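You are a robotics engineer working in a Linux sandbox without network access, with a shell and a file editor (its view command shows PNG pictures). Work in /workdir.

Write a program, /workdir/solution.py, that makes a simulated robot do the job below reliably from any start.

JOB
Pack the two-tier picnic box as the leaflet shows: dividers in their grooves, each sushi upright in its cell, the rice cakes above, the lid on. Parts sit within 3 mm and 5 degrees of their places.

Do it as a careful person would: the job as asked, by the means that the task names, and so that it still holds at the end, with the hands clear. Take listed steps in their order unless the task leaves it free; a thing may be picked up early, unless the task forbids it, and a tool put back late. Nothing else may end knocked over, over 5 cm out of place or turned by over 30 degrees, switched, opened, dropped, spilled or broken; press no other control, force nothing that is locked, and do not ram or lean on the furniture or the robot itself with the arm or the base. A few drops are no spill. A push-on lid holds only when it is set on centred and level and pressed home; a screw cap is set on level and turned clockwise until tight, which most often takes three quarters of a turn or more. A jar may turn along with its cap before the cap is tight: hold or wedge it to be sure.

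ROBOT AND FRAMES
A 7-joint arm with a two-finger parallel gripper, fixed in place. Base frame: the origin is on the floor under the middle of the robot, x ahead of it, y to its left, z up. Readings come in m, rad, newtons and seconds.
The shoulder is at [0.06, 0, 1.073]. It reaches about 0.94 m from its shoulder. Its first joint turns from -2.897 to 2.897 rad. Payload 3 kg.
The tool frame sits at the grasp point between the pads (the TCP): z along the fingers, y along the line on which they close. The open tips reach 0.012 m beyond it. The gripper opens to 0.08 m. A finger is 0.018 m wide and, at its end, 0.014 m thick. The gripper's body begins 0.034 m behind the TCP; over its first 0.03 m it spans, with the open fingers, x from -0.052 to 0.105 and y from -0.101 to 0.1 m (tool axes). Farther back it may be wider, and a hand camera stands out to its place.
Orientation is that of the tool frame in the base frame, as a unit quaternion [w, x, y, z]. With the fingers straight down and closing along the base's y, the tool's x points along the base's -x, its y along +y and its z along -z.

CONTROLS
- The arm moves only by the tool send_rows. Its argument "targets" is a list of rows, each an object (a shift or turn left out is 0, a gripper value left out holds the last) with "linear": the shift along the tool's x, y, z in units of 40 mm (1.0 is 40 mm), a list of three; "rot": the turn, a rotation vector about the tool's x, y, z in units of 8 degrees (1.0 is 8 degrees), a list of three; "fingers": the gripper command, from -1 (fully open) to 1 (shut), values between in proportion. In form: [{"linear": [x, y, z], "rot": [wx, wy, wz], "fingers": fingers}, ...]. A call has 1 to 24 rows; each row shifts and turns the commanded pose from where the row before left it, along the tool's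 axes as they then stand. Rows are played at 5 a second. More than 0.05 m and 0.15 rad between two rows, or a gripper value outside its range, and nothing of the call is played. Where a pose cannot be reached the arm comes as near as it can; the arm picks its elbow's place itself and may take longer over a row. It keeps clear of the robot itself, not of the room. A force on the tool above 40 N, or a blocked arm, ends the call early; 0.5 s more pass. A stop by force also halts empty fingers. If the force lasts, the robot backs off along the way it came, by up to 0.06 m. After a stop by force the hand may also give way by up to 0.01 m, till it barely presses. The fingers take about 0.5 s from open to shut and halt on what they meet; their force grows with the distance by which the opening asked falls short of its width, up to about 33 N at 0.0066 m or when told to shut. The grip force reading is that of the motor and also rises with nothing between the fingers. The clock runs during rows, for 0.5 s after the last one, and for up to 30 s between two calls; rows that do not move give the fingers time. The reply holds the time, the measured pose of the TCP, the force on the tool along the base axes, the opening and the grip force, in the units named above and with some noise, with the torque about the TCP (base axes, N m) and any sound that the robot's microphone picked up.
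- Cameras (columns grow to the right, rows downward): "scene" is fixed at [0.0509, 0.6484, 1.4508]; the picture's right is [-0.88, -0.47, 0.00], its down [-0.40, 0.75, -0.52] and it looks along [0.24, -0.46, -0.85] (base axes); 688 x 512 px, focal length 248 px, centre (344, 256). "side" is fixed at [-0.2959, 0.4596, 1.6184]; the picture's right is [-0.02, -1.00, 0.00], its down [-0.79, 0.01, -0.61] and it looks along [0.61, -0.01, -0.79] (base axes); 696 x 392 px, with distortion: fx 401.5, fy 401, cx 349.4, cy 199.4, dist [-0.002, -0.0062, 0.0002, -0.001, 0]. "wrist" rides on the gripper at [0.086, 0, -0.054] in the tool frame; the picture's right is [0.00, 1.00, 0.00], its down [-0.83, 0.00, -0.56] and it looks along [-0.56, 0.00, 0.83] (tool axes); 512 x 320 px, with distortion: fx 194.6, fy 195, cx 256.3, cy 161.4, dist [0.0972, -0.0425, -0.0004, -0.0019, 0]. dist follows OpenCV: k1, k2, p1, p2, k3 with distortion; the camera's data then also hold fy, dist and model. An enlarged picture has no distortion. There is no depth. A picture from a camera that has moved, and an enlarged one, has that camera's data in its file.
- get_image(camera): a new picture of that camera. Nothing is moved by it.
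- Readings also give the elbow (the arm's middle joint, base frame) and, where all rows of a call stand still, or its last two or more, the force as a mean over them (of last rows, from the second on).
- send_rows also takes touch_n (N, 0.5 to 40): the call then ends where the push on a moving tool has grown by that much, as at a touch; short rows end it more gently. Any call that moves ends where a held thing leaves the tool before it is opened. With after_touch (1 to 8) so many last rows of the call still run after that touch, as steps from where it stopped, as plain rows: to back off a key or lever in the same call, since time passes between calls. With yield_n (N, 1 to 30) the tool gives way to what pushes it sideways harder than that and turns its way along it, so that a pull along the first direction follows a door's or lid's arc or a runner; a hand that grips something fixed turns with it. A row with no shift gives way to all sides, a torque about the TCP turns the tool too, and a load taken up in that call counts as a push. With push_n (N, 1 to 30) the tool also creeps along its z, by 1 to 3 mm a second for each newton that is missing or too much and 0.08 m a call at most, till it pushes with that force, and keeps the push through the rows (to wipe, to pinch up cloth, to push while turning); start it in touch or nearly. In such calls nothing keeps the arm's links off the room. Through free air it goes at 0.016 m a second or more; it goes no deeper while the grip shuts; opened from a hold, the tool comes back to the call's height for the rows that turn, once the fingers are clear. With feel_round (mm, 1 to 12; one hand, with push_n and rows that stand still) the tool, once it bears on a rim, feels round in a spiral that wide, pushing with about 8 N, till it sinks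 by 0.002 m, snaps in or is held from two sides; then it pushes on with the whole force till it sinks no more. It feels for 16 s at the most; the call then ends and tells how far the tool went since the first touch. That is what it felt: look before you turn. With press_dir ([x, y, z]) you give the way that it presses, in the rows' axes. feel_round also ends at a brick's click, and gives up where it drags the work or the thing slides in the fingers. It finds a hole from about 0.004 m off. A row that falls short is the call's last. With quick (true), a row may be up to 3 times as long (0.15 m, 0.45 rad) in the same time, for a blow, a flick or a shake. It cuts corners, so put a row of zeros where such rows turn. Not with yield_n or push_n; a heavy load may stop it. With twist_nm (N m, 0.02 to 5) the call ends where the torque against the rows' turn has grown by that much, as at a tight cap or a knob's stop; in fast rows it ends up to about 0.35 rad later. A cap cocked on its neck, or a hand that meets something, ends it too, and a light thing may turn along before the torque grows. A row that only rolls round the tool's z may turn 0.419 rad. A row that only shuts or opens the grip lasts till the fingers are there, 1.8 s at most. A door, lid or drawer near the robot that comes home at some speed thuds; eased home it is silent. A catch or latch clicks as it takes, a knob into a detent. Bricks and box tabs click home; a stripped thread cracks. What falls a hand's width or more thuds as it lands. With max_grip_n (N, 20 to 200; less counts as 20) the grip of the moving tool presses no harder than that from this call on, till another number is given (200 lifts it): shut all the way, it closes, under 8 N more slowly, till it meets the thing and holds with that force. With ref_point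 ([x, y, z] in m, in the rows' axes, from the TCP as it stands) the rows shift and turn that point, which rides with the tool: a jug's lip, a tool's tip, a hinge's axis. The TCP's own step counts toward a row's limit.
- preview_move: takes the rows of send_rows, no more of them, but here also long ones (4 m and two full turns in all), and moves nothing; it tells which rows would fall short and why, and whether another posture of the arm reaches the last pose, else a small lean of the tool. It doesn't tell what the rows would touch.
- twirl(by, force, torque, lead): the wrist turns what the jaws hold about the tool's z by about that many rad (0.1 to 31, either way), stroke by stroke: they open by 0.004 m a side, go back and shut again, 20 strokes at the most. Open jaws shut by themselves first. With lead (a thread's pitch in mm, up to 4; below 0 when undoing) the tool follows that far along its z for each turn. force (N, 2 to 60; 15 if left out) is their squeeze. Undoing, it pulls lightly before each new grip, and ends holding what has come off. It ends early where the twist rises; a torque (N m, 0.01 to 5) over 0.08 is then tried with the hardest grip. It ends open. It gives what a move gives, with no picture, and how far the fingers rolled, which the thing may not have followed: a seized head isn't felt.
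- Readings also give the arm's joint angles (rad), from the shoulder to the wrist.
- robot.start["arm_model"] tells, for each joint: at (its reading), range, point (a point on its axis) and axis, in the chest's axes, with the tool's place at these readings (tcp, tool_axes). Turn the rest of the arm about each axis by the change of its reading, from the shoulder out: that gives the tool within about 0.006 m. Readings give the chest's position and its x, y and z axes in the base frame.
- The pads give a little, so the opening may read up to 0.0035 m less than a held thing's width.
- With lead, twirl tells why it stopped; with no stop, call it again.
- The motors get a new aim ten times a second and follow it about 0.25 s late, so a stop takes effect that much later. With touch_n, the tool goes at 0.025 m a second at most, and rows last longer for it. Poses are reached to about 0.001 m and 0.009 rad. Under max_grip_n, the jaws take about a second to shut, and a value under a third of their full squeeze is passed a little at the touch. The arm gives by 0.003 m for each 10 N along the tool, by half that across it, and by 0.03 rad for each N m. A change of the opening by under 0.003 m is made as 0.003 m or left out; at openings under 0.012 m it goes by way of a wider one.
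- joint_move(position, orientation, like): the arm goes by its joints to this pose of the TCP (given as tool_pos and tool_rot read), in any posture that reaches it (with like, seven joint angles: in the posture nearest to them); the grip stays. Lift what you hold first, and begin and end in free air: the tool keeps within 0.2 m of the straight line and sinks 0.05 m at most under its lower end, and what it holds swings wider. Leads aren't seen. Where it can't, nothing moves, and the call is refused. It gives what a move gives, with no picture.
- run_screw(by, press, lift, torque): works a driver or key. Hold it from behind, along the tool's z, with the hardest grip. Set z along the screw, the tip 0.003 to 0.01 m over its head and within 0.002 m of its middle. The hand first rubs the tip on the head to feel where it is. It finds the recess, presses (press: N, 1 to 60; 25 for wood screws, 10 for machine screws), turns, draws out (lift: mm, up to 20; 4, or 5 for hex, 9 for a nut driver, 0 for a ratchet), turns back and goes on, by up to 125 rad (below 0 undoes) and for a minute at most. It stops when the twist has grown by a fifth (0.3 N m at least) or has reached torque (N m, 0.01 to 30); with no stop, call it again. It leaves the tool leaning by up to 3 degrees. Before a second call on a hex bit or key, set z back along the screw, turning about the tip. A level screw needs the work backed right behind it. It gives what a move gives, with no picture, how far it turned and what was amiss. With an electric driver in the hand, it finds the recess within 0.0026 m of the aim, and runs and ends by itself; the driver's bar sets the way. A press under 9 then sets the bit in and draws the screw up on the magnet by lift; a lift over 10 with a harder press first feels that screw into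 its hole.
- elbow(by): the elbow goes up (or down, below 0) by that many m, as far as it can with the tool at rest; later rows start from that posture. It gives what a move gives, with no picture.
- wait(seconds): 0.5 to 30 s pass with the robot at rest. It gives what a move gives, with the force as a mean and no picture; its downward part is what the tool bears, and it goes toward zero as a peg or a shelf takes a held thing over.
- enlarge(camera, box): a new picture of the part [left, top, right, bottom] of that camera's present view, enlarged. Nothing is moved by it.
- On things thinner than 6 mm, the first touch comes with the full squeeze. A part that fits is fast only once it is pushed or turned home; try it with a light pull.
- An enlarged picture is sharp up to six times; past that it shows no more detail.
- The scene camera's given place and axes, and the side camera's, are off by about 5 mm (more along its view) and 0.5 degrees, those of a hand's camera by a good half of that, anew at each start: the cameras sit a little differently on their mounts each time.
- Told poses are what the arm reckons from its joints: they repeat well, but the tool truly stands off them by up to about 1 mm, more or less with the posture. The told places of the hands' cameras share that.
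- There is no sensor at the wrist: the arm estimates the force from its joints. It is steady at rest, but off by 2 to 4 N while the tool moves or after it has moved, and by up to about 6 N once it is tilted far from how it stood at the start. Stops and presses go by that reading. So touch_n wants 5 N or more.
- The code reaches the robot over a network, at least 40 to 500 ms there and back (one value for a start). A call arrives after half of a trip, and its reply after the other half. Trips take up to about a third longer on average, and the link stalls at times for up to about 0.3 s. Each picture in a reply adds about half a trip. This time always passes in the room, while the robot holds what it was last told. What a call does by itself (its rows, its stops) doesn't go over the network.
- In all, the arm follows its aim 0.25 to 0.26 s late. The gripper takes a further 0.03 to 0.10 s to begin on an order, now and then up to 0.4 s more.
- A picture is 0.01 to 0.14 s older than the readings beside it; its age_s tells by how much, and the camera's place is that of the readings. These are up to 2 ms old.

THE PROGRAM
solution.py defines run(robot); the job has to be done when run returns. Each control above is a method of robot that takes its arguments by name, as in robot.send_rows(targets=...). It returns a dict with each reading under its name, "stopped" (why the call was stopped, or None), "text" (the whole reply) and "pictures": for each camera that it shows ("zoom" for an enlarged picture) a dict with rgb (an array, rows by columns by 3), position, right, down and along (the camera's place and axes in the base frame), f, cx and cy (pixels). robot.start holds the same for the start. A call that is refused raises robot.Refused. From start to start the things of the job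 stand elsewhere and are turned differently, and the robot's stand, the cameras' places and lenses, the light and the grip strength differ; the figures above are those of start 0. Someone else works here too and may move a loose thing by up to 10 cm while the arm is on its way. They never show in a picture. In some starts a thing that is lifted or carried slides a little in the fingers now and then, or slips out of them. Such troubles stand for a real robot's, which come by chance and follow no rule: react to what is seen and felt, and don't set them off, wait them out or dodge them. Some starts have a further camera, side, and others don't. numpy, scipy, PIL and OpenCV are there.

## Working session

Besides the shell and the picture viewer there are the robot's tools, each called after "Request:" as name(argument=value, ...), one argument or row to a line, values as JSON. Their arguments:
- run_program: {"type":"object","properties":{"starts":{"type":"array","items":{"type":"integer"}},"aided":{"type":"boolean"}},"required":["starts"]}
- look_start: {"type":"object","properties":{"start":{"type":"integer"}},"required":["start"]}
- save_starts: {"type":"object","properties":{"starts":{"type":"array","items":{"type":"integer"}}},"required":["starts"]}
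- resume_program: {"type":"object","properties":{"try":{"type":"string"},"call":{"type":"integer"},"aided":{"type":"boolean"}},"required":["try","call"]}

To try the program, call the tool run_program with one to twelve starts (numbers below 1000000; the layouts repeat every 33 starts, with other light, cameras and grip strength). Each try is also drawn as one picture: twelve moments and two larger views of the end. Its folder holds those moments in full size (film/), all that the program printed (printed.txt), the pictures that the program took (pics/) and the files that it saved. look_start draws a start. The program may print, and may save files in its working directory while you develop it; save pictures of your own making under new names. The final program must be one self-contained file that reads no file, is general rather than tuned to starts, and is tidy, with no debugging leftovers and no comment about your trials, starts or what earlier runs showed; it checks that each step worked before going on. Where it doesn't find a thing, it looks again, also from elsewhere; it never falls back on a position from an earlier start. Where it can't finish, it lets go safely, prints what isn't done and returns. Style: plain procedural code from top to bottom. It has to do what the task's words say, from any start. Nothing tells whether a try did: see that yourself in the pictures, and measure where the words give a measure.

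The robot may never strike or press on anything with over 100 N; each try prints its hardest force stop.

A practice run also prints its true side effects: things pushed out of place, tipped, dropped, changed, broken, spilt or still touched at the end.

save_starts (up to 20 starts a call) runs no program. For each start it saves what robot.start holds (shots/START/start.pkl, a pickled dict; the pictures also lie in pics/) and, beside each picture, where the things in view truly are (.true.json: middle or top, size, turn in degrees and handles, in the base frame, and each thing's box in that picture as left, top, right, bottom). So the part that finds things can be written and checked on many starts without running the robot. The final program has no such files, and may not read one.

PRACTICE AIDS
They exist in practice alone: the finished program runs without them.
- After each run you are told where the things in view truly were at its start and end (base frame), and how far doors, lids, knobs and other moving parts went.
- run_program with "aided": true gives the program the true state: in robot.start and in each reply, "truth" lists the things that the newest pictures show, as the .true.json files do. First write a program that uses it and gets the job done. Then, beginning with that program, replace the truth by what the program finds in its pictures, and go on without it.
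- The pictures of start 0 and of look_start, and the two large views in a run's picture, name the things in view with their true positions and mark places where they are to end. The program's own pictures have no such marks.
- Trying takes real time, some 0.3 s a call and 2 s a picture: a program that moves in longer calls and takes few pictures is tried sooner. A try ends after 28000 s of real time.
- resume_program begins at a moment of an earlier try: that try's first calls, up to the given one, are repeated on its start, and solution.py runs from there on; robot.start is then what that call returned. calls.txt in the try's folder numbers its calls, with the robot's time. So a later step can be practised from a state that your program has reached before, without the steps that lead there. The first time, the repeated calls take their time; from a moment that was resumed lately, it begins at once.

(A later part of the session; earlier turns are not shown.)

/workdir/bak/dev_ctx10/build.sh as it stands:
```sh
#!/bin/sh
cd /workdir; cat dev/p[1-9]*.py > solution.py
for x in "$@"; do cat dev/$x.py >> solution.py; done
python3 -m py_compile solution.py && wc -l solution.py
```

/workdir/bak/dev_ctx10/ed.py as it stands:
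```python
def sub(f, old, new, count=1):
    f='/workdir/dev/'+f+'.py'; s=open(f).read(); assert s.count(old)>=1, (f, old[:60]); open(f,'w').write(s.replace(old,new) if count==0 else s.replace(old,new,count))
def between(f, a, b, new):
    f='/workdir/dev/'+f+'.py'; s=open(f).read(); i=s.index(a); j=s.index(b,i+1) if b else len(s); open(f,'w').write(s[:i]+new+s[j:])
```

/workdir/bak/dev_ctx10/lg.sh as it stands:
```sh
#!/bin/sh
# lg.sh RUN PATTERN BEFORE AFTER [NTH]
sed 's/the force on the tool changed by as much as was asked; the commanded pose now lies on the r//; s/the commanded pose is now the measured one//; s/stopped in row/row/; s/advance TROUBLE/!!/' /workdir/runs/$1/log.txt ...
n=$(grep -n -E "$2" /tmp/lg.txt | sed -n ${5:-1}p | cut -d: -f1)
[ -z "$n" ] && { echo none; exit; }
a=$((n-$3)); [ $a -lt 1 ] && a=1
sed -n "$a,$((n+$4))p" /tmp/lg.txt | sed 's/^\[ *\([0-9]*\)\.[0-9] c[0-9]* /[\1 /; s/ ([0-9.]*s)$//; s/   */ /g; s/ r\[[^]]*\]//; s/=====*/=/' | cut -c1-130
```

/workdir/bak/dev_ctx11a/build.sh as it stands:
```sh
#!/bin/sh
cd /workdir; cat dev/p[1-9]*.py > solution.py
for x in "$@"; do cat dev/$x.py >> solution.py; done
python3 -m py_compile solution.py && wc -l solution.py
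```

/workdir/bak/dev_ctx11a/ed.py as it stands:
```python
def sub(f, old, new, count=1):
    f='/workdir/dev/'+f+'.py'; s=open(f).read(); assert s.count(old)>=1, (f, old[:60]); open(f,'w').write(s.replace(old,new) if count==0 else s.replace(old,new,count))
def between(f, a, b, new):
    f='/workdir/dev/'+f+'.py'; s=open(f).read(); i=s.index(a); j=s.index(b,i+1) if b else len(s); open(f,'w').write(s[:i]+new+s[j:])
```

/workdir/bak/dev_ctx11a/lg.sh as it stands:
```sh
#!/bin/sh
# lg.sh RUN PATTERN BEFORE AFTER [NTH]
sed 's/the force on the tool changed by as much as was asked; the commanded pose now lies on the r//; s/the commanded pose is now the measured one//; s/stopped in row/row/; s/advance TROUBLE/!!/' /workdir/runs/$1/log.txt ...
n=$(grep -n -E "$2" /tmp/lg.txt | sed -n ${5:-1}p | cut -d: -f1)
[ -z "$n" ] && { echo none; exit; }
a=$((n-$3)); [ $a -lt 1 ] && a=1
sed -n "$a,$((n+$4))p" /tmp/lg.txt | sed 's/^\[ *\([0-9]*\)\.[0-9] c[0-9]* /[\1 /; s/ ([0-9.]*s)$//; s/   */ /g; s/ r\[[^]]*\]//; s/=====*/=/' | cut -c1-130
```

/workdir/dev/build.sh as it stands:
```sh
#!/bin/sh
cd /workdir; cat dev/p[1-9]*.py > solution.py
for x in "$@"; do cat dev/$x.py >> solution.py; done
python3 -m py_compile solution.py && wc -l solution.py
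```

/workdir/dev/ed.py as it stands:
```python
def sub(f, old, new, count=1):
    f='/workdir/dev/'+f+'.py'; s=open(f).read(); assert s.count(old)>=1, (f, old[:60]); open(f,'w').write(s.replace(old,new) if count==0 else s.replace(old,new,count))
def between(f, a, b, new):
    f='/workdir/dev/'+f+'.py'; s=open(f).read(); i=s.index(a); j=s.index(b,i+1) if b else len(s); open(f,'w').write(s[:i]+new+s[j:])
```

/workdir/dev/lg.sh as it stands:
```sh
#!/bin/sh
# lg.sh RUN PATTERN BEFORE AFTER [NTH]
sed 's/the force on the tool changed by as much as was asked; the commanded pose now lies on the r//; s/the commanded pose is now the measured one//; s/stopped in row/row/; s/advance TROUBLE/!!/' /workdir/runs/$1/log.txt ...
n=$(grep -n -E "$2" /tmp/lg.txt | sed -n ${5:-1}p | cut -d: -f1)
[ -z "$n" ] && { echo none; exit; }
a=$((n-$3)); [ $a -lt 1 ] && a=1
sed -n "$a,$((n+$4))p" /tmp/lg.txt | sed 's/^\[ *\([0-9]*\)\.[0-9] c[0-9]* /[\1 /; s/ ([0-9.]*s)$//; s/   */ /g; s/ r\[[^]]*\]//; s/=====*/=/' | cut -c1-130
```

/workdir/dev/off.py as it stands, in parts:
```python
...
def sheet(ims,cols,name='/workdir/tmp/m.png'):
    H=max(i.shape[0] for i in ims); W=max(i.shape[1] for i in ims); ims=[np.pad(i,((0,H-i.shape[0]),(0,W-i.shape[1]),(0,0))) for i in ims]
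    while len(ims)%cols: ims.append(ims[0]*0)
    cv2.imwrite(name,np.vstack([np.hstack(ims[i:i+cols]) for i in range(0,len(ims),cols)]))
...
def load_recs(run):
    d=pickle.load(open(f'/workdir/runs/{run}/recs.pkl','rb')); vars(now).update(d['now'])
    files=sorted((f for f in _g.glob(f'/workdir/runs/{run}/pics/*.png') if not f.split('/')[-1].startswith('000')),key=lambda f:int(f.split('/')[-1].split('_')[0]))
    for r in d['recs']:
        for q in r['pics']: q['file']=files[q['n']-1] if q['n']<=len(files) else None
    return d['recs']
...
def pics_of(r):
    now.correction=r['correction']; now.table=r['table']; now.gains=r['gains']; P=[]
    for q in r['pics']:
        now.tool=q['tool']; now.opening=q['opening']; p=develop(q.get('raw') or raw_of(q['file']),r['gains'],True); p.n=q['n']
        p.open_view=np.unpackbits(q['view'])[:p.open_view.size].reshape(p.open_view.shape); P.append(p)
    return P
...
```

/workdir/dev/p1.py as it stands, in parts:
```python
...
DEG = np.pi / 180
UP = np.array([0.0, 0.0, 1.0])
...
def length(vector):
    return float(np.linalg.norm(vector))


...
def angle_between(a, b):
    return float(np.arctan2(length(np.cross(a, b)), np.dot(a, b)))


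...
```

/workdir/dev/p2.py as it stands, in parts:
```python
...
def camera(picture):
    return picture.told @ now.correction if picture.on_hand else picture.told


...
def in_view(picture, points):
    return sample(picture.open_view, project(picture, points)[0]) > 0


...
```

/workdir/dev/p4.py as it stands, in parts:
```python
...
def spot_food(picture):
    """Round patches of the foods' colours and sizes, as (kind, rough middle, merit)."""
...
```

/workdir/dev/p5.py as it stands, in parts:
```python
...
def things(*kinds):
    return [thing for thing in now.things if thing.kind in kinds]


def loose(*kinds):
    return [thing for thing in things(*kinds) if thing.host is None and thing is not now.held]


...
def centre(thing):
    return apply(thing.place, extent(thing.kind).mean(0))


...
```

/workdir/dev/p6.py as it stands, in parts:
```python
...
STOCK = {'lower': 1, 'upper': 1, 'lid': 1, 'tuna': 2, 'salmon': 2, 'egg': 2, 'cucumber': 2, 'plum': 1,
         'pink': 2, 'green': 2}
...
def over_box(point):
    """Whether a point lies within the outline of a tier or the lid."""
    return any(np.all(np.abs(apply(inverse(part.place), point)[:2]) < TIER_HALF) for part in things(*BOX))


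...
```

```bash
cd /workdir; grep -A24 "survey ->" runs/050_start135/log.txt | grep -E "survey|tuna|salmon|pink|plum" | cut -c1-120; dev/lg.sh 050_start135 '!!' 1 26; sed -n 35,164p dev/p6.py
```

```text
[  89.3 c43 p21]  survey -> table 739.4 leaflet 3003 corr [ 2.4  2.9 -5.5] [-0.1  0.1  0.2]
      pink [574.9 170.1 739.4] y0.0 t0.0 d0.542
      pink [771.   -9.8 739.4] y0.0 t0.0 d0.711
      tuna [460.2 579.5 739.4] y0.0 t0.0 d0.704
      plum [324.2 468.5 739.4] y0.0 t0.0 d0.538
      tuna [343.  390.5 739.4] y0.0 t0.0 d0.482
      tuna [277.4 655.1 739.4] y0.0 t0.0 d0.690
      salmon [223.4 448.4 739.4] y0.0 t0.0 d0.477
      salmon [143.1 429.7 739.4] y0.0 t0.0 d0.438
[358 p62] pack = ('tuna', 'lower', 60, 52, 8, 0)
[361 p63] !! the tuna piece is not where it was
[361 p63] pack = ('tuna', 'lower', 60, 52, 8, 0)
[376 p66] fit_food -> tuna 0.05 [723.9 441. 767.3] y126.8 t140.1 
[376 p66] locate -> tuna 0.14 [689.7 417.4 800.9] y69.0 t61.0 
[376 p66] !! the tuna piece is not where it was
[402 p69] locate -> tuna 0.14 [687.8 454.4 748.5] y35.9 t17.4 
[413 p71] fit_food -> tuna 0.05 [681.9 449.9 742.7] y0.0 t0.0 
[413 p71] locate -> tuna 0.05 [677. 447.9 741.1] y-174.7 t15.8 
[413 p71] locate -> tuna 0.05 [661.1 387.7 752.5] y-81.1 t38.7 ERR[34.8 99.6 -0.5] tilt0
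[433 p74] locate -> tuna 0.04 [575.6 378.6 750.2] y81.6 t43.4 ERR[-33.8 97.9 -3.5] tilt0
[443 p76] fit_food -> tuna 0.04 [581.1 384.6 746.5] y-0.0 t0.0 ERR[-36.9 99.6 -3.4] tilt0
[443 p76] locate -> tuna 0.00 [599.8 427.5 811.7] y-26.5 t112.4 ERR[-29.1 135.3 42.4] tilt0
[443 p76] locate -> tuna 0.04 [615.7 503.4 774.5] y147.2 t158.8 
[454 p78] fit_food -> tuna 0.04 [619.4 499.9 747.3] y0.0 t0.0 
[454 p78] locate -> tuna 0.00 [595.4 515. 772.5] y15.1 t124.2 
[454 p78] locate -> tuna 0.01 [630.9 354. 760.6] y-127.1 t31.4 ERR[ 5.6 68.3 8.6] tilt0
[473 p81] locate -> tuna 0.08 [546. 600.3 782.8] y-149.7 t131.4 
[484 p83] fit_food -> tuna 0.04 [548.8 610.5 759.4] y0.0 t0.0 
[484 p83] locate -> tuna 0.01 [543.2 639.8 760.5] y-158.4 t107.6 
[484 p83] locate -> tuna 0.06 [517.4 609.3 792.5] y138.9 t135.2 
[503 p86] locate -> tuna 0.02 [877.9 28. 768.5] y119.0 t114.5 
[518 p89] locate -> tuna 0.50 [275.9 661.2 739.9] y165.4 t8.1 ERR[-0.1 -0.8 -0.2] tilt0
[531 p91] fit_food -> tuna 0.98 [276.7 664.3 739.6] y-0.0 t0.0 ERR[ 0.7 0.3 -0.3] tilt0
[531 p91] seek -> tuna t0 table z12
[531 p91] landed -> False
[531 p91] pack = ('tuna', 'lower', -60, -52, 8, 0)
[536 p92] fit refit lower share 1.00 d[0.2 0.8 0.4] ERR[ 0.3 -0. -0.2] tilt0 dyaw-0.5
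        for place in places:
            known = [thing for thing in things(*kinds) if thing is not now.held]
            nearest = min(known, key=lambda thing: length((thing.place - place)[:3, 3]), default=None)
            distance = np.inf if nearest is None else length((nearest.place - place)[:3, 3])
            if distance > 0.13 and len(things(*kinds)) < len(kinds):
                now.things.append(Thing(kinds[-1], place, home=place))
            elif distance > 15 * MM and nearest is not None:
                place[2, 3] = nearest.place[2, 3]
                place, share = fit([picture], model(nearest.kind), place, FLAT, COARSE)
                if share > 0.7:
                    relocate(nearest, facing(place, nearest.place[:3, 1]))


def notice_food(picture):
    """Note the food in a wide picture: new pieces, and those that have been moved."""
    eye, shown = camera(picture)[:3, 3], []
    for kind, middle, _ in spot_food(picture):
        sight = unit(middle - eye)
        same = [thing for thing in things(kind) if length(np.cross(centre(thing) + 0.01 * UP - eye, sight)) < 24 * MM]
        if not same and not over_box(middle) and (loose(kind) or len(things(kind)) < STOCK[kind]):
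            same = [Thing(kind, pose([*middle[:2], now.table], np.eye(3)))]
            now.things += same
        for thing in set(same) & set(loose(kind)) if length(middle - eye) < 0.25 else ():
            thing.place = pose(thing.place[:3, 3] + (middle - centre(thing)) * [1, 1, 0], thing.place[:3, :3])
        shown += same
    for kind in FOOD:
        missed = [thing for thing in loose(kind) if thing not in shown and in_view(picture, [centre(thing)])[0]]
        missed.sort(key=lambda thing: length(centre(thing) - eye))
        for thing in missed[:max(0, len(things(kind)) - STOCK[kind])]:
            now.things.remove(thing)


def notice(picture):
    notice_box(picture)
    notice_food(picture)


def overviews():
    """Tool poses high over the table, on arcs round the robot."""
    for radius, way in ((0.53, 1), (0.36, -1), (0.66, 1)):
        for offset in np.array([-56, -28, 0, 28, 56]) * way * DEG:
            heading = now.table_bearing + offset
            position = now.shoulder + radius * spin(heading)[:, 0]
            yield within_reach(pose([*position[:2], now.table + OVERVIEW_HEIGHT], hand(heading)))


def look_round(found):
    """Look over the table till found() holds."""
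    for tool in overviews():
        if found():
            return
        travel(tool, None if now.held else FULL_OPENING)
        now.views.append(look())
        notice(now.views[-1])


def across(divider, spread=(0,)):
    """Headings from which a divider is seen from its long sides."""
    return bearing(divider.place[:3, 0]) + np.add.outer([90, -90], spread).ravel() * DEG


def views_of(thing, distance, count=2, slant=32 * DEG, headings=None, margin=14 * MM):
    """Enlarged pictures of a thing from different sides."""
    pictures = []
    for _ in range(count):
        travel(viewpoint(centre(thing), distance, slant, headings, pictures, stack(thing)), FULL_OPENING)
        pictures.append(look(thing, margin))
    return pictures


def begin(robot):
    """Find where the table is, from the tiers in the first pictures."""
    now.robot = robot
    keep(robot.start)
    now.shoulder = np.array(robot.start['chest position']) + robot.start['arm_model']['point'][0]
    now.correction, now.things = np.eye(4), []
    now.leaflet = now.rails = np.zeros((0, 3))
    raws = robot.start['pictures']
    now.gains, now.mount = balance([raws['wrist']]), inverse(now.tool) @ told_pose(raws['wrist'])
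    now.lens = develop(raws['wrist'], now.gains, True)
    tiers = [place for name, raw in raws.items() for place in spot_tiers(develop(raw, balance([raw]), name == 'wrist'))]
    for heading in np.array([0, 30, 60, 90, 60, 30, 0, -30, -60, -90]) * DEG:
        if not tiers:
            position = now.shoulder + 0.45 * spin(heading)[:, 0]
            follow(line(now.tool, pose([*position[:2], robot.start['tool_pos'][2]], hand(heading))))
            tiers = spot_tiers(take())
    if not tiers:
        raise Stuck('no tier is to be seen')
    middle = np.median([place[:3, 3] for place in tiers], 0)
    now.table, now.table_bearing = middle[2], bearing(middle - now.shoulder)


def calibrate(tier):
    """Fit the camera's seat on the hand to views of a tier and of the finger pads."""
    pads = take(apply(now.tool, corners(*np.array([[-12, -56, -9], [12, 56, 14]]) * MM)))
    pads.open_view[:] = 1
    pictures = views_of(tier, 0.25, 4)
    place, share = fit(pictures, tier_edges, tier.place, LEVEL, np.r_[COARSE, MM], [pads])
    if share < 0.6:
        now.correction = np.eye(4)
        raise Trouble('the views of a tier do not agree')
    tier.place = place
    return pictures


def survey():
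    """Find everything on the table, and tell the tiers apart."""
    now.things, now.views, now.rack = [], [], None
    travel(list(overviews())[2], FULL_OPENING)
    now.gains = balance([now.robot.get_image(camera='wrist')['pictures']['wrist']])
    look_round(lambda: len(now.views) >= 5 and len(things(*TIERS)) == 2 and spot_leaflet(now.views) is not None)
    if len(things(*TIERS)) < 2:
        raise Trouble('a tier is missing')
    leaflet = spot_leaflet(now.views)
    now.leaflet = now.leaflet if leaflet is None else leaflet
    near, far = sorted(things(*TIERS), key=lambda tier: length(centre(tier) - now.shoulder))
    pictures = {near: calibrate(near), far: views_of(far, 0.25)}
    far.place, share = fit(pictures[far], tier_edges, far.place, LEVEL, COARSE)
    if share < 0.6:
        raise Trouble('the views of a tier do not agree')
    lower = max(pictures, key=lambda tier: np.mean([grooves(picture, tier.place) for picture in pictures[tier]]))
    lower.kind, lower.place = 'lower', facing(lower.place, centre(lower) - now.shoulder)
    now.table, now.things = min(near.place[2, 3], far.place[2, 3]), [near, far]
    for picture in now.views:
        notice(picture)
    look_round(lambda: all(len(things(kind)) >= count for kind, count in STOCK.items()))
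    find_dividers()
    now.outline = np.array([centre(thing) for thing in now.things])
```

```bash
cd /workdir; cat > tmp/t86.py <<'EOF'
import sys; sys.path.insert(0,'/workdir/dev')
from off import *
import glob
run='050_start135'; R=load_recs(run); r=[r for r in R if r['tag']=='food'][0]; pics_of(r)
F=sorted((f for f in glob.glob(f'/workdir/runs/{run}/pics/*.png') if not f.split('/')[-1].startswith('000')),key=lambda f:int(f.split('/')[-1].split('_')[0]))
for r in R:
    if r['tag']=='food' and r['t']<400: print(r['t'],[(np.round(p[:2,3]*1e3)) for k,p,a in r['things'] if k=='tuna'])
sheet([cv2.imread(F[n-1]) for n in (63,64)],2)
EOF
python3 tmp/t86.py; sed -n 1,75p dev/p4.py
```

```text
316.4 [array([345., 392.]), array([705., 248.])]
376.1 [array([618., 285.]), array([727., 435.])]


# ---------------------------------------------------------------- the food

# Each kind: the colour that shows from above, the radius of that patch, and the shape.
FOOD = {
    'tuna': ('tuna', 15.5 * MM, 'dome'), 'salmon': ('salmon', 15.5 * MM, 'dome'), 'egg': ('egg', 15.5 * MM, 'dome'),
    'cucumber': ('green', 8.5 * MM, 'roll'), 'plum': ('plum', 9.2 * MM, 'roll'),
    'pink': ('pink', 20 * MM, 'cake'), 'green': ('green', 20 * MM, 'cake'),
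}

# Each shape: its profile as (height, radius) in mm, and the height at which its colour begins.
SHAPES = {
    'dome': ([(0, 10), (4.2, 15.4), (11, 16.3), (13.6, 16.7), (16, 17), (19.5, 16), (22.5, 14.1), (25.3, 10.9),
              (27.2, 7.2), (28.2, 3)], 13.6),
    'roll': ([(0, 16), (1, 17), (26.6, 17), (27.6, 16)], 27.6),
    'cake': ([(0, 16), (6, 20), (13, 22.3), (16.7, 21.2), (26.8, 14.5), (29.2, 9.3), (30, 1)], 13),
}
ROLL_RICE = 15.4 * MM
DOME_COLOURS = {'tuna': ('blueness', 'paleness'), 'salmon': ('yellowness', 'paleness'), 'egg': ('yellowness', 'blueness')}
FOOD_MIDDLE = 14 * MM * UP
BODIES = {shape: np.vstack([circle(r * MM, z * MM)[0] for z, r in profile]) for shape, (profile, _) in SHAPES.items()}


def tint(kind, boxed):
    """The colour that tells a piece of food from the table, or from the red box."""
    return 'crimson' if boxed and kind == 'tuna' else FOOD[kind][0]


def food_model(kind, boxed=False):
    """The edges of a piece of food; against the dark box, those of its white part too."""
    colour, (_, radius, shape) = tint(kind, boxed), FOOD[kind]
    profile, waist = np.array(SHAPES[shape][0]) * MM, SHAPES[shape][1] * MM

    def edges(eye):
        outline = silhouette(BODIES[shape], eye, 'darkness' if shape == 'roll' else colour)
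        heights, above, below = outline[0][:, 2], unit(eye - profile[-1, 0] * UP)[2], -unit(eye)[2]
        if shape == 'roll':
            face = [circle(radius, waist, colour), circle(ROLL_RICE, waist, 'white')] if above > 0.2 else []
            return face + [part(outline, ((heights > 3 * MM) | (above < 0.4)) & ((heights < waist - 3 * MM) | (above < 0)))]
        belt = circle(np.interp(waist, *profile.T), waist, colour, 50)
        facing = np.sum(unit(belt[0] * [1, 1, 0]) * unit(eye - belt[0]), 1) > 0.08
        found = [part(outline, heights > waist + 0.3 * MM), part(belt, facing)]
        if shape == 'dome' and above > 0.3 or shape == 'cake' and below > 0.2:
            points, tangents, _ = circle(*profile[-1 if shape == 'dome' else 0, ::-1], count=20)
            found.append((points, -tangents, colour))
        if boxed:
            found.append(part((*outline[:2], 'paleness'), heights < waist - MM))
        return found

    return edges


def packed_model(kind):
    """The model of an upright piece of food as it shows against the red tier and its golden dividers."""
    colour, radius, shape = FOOD[kind]
    top, dot = np.array(SHAPES[shape][0][-1]) * MM
    if shape == 'roll':
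        return lambda eye: [circle(radius, top, colour), circle(ROLL_RICE, top, 'white')]
    if shape == 'cake':
        return lambda eye: [silhouette(BODIES[shape], eye, 'paleness', 1.5 * MM)]
    flesh, garnish = DOME_COLOURS[kind]
    return lambda eye: [silhouette(BODIES[shape], eye, flesh, 5 * MM), circle(dot, top, garnish, 30)]


def squashed_model(kind, width):
    """The model of a piece of food that is squeezed to this width along its y axis."""
    scale, edges = np.array([1, min(1, width / np.ptp(BODIES[FOOD[kind][2]][:, 1])), 1]), food_model(kind)
    return lambda eye: [(points * scale, unit(ways * scale), colour) for points, ways, colour in edges(eye / scale)]


def spot_food(picture):
    """Round patches of the foods' colours and sizes, as (kind, rough middle, merit)."""
    origin, found = camera(picture)[:3, 3], []
    ring = circle(1.0, 0.0, count=20)[0]
```

View /workdir/tmp/m.png

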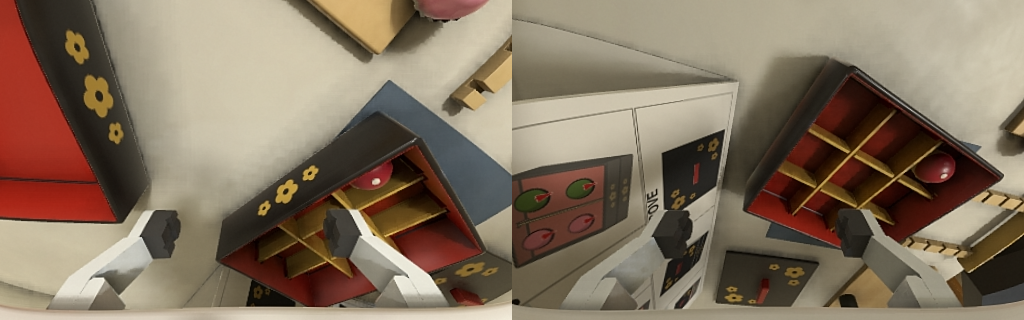

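```bash
cd /workdir; cat > tmp/e3.py <<'EOF'
import sys; sys.path.insert(0,'/workdir/dev')
from ed import *
sub('p6',"""    eye, shown = camera(picture)[:3, 3], []
    for kind, middle, _ in spot_food(picture):
""","""    eye, shown = camera(picture)[:3, 3], []

    def plain_to_see(point):
        return in_view(picture, [point])[0] and angle_between(eye - point, UP) < 60 * DEG

    for kind, middle, _ in spot_food(picture):
""")
sub('p6',"""        if not same and not over_box(middle) and (loose(kind) or len(things(kind)) < STOCK[kind]):
""","""        wanted = loose(kind) or len(things(kind)) < STOCK[kind]
        if wanted and not same and plain_to_see(middle) and not over_box(middle):
""")
sub('p6',"""        missed = [thing for thing in loose(kind) if thing not in shown and in_view(picture, [centre(thing)])[0]]
        missed.sort(key=lambda thing: length(centre(thing) - eye))
""","""        missed = [thing for thing in loose(kind) if not thing.astray
                  and (over_box(centre(thing)) or thing not in shown and plain_to_see(centre(thing)))]
        missed.sort(key=lambda thing: length(centre(thing) - eye) - over_box(centre(thing)))
""")
EOF
python3 tmp/e3.py; grep -n "def in_view" -A8 dev/p2.py; grep -n "OVERVIEW_HEIGHT =" dev/p*.py; sed -n 75,100p dev/p4.py; dev/build.sh dbg
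```

```text
104:def in_view(picture, points):
105-    return sample(picture.open_view, project(picture, points)[0]) > 0
106-
107-
108-def likeness(picture, colour):
109-    """A map, from 0 to 1, of how well each pixel matches a colour."""
110-    if colour not in picture.maps:
111-        if colour == 'redness':
112-            value = 1.5 * (picture.rgb[..., 0] - picture.rgb[..., 1])
dev/p6.py:11:OVERVIEW_HEIGHT = 0.31
    ring = circle(1.0, 0.0, count=20)[0]
    for kind, (colour, radius, shape) in FOOD.items():
        match = likeness(picture, colour)
        mask = np.zeros_like(picture.open_view)
        cv2.drawContours(mask, [outline for outline, _ in blobs(picture, match > 0.5, 8)], -1, 1, -1)
        depth = cv2.distanceTransform(mask, cv2.DIST_L2, 5)
        rows, columns = np.nonzero((depth >= cv2.dilate(depth, np.ones((7, 7)))) & (depth > 1.5))
        if not len(rows):
            continue
        height = now.table + (31 if shape == 'roll' else 23) * MM
        for middle, room in zip(onto_level(picture, np.c_[columns, rows], height), depth[rows, columns]):
            way = middle - origin
            if not 0.4 < room * project(picture, middle)[1] / picture.focal[0] / radius < 1.6 or length(way) > 0.55:
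                continue
            around = ring if shape == 'roll' else ring @ turn(shortest_turn(UP, -way)).T

            def share(image, *sizes):
                spots = project(picture, middle + radius * np.vstack([around * size for size in sizes]))[0]
                shown = sample(picture.open_view, spots) > 0
                return sample(image, spots)[shown].mean() if shown.mean() > 0.6 else np.nan

            for _ in range(3):
                points = middle + radius * np.vstack([around * size for size in (0.7, 1.0, 1.2)])
                weights = sample(match, project(picture, points)[0]) + 1e-3
                middle = onto_level(picture, project(picture, weights @ points / weights.sum())[0], height)[0]
            merit = share(match, 0.45, 0.7) - share(match, 1.4, 1.6)
2544 solution.py
```

```bash
cd /workdir; cat > tmp/e4.py <<'EOF'
import sys; sys.path.insert(0,'/workdir/dev')
from ed import *
sub('p6',"""        missed = [thing for thing in loose(kind) if not thing.astray
                  and (over_box(centre(thing)) or thing not in shown and plain_to_see(centre(thing)))]
""","""        missed = [thing for thing in loose(kind) if thing not in shown and plain_to_see(centre(thing))
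                  or over_box(centre(thing)) and not thing.astray]
""")
EOF
python3 tmp/e4.py; dev/build.sh dbg; rm -rf runs/00* runs/01* runs/02*; df -h /workdir | tail -1
```

```text
2544 solution.py
/dev/vda        252G  8.9G   73G  11% /
```

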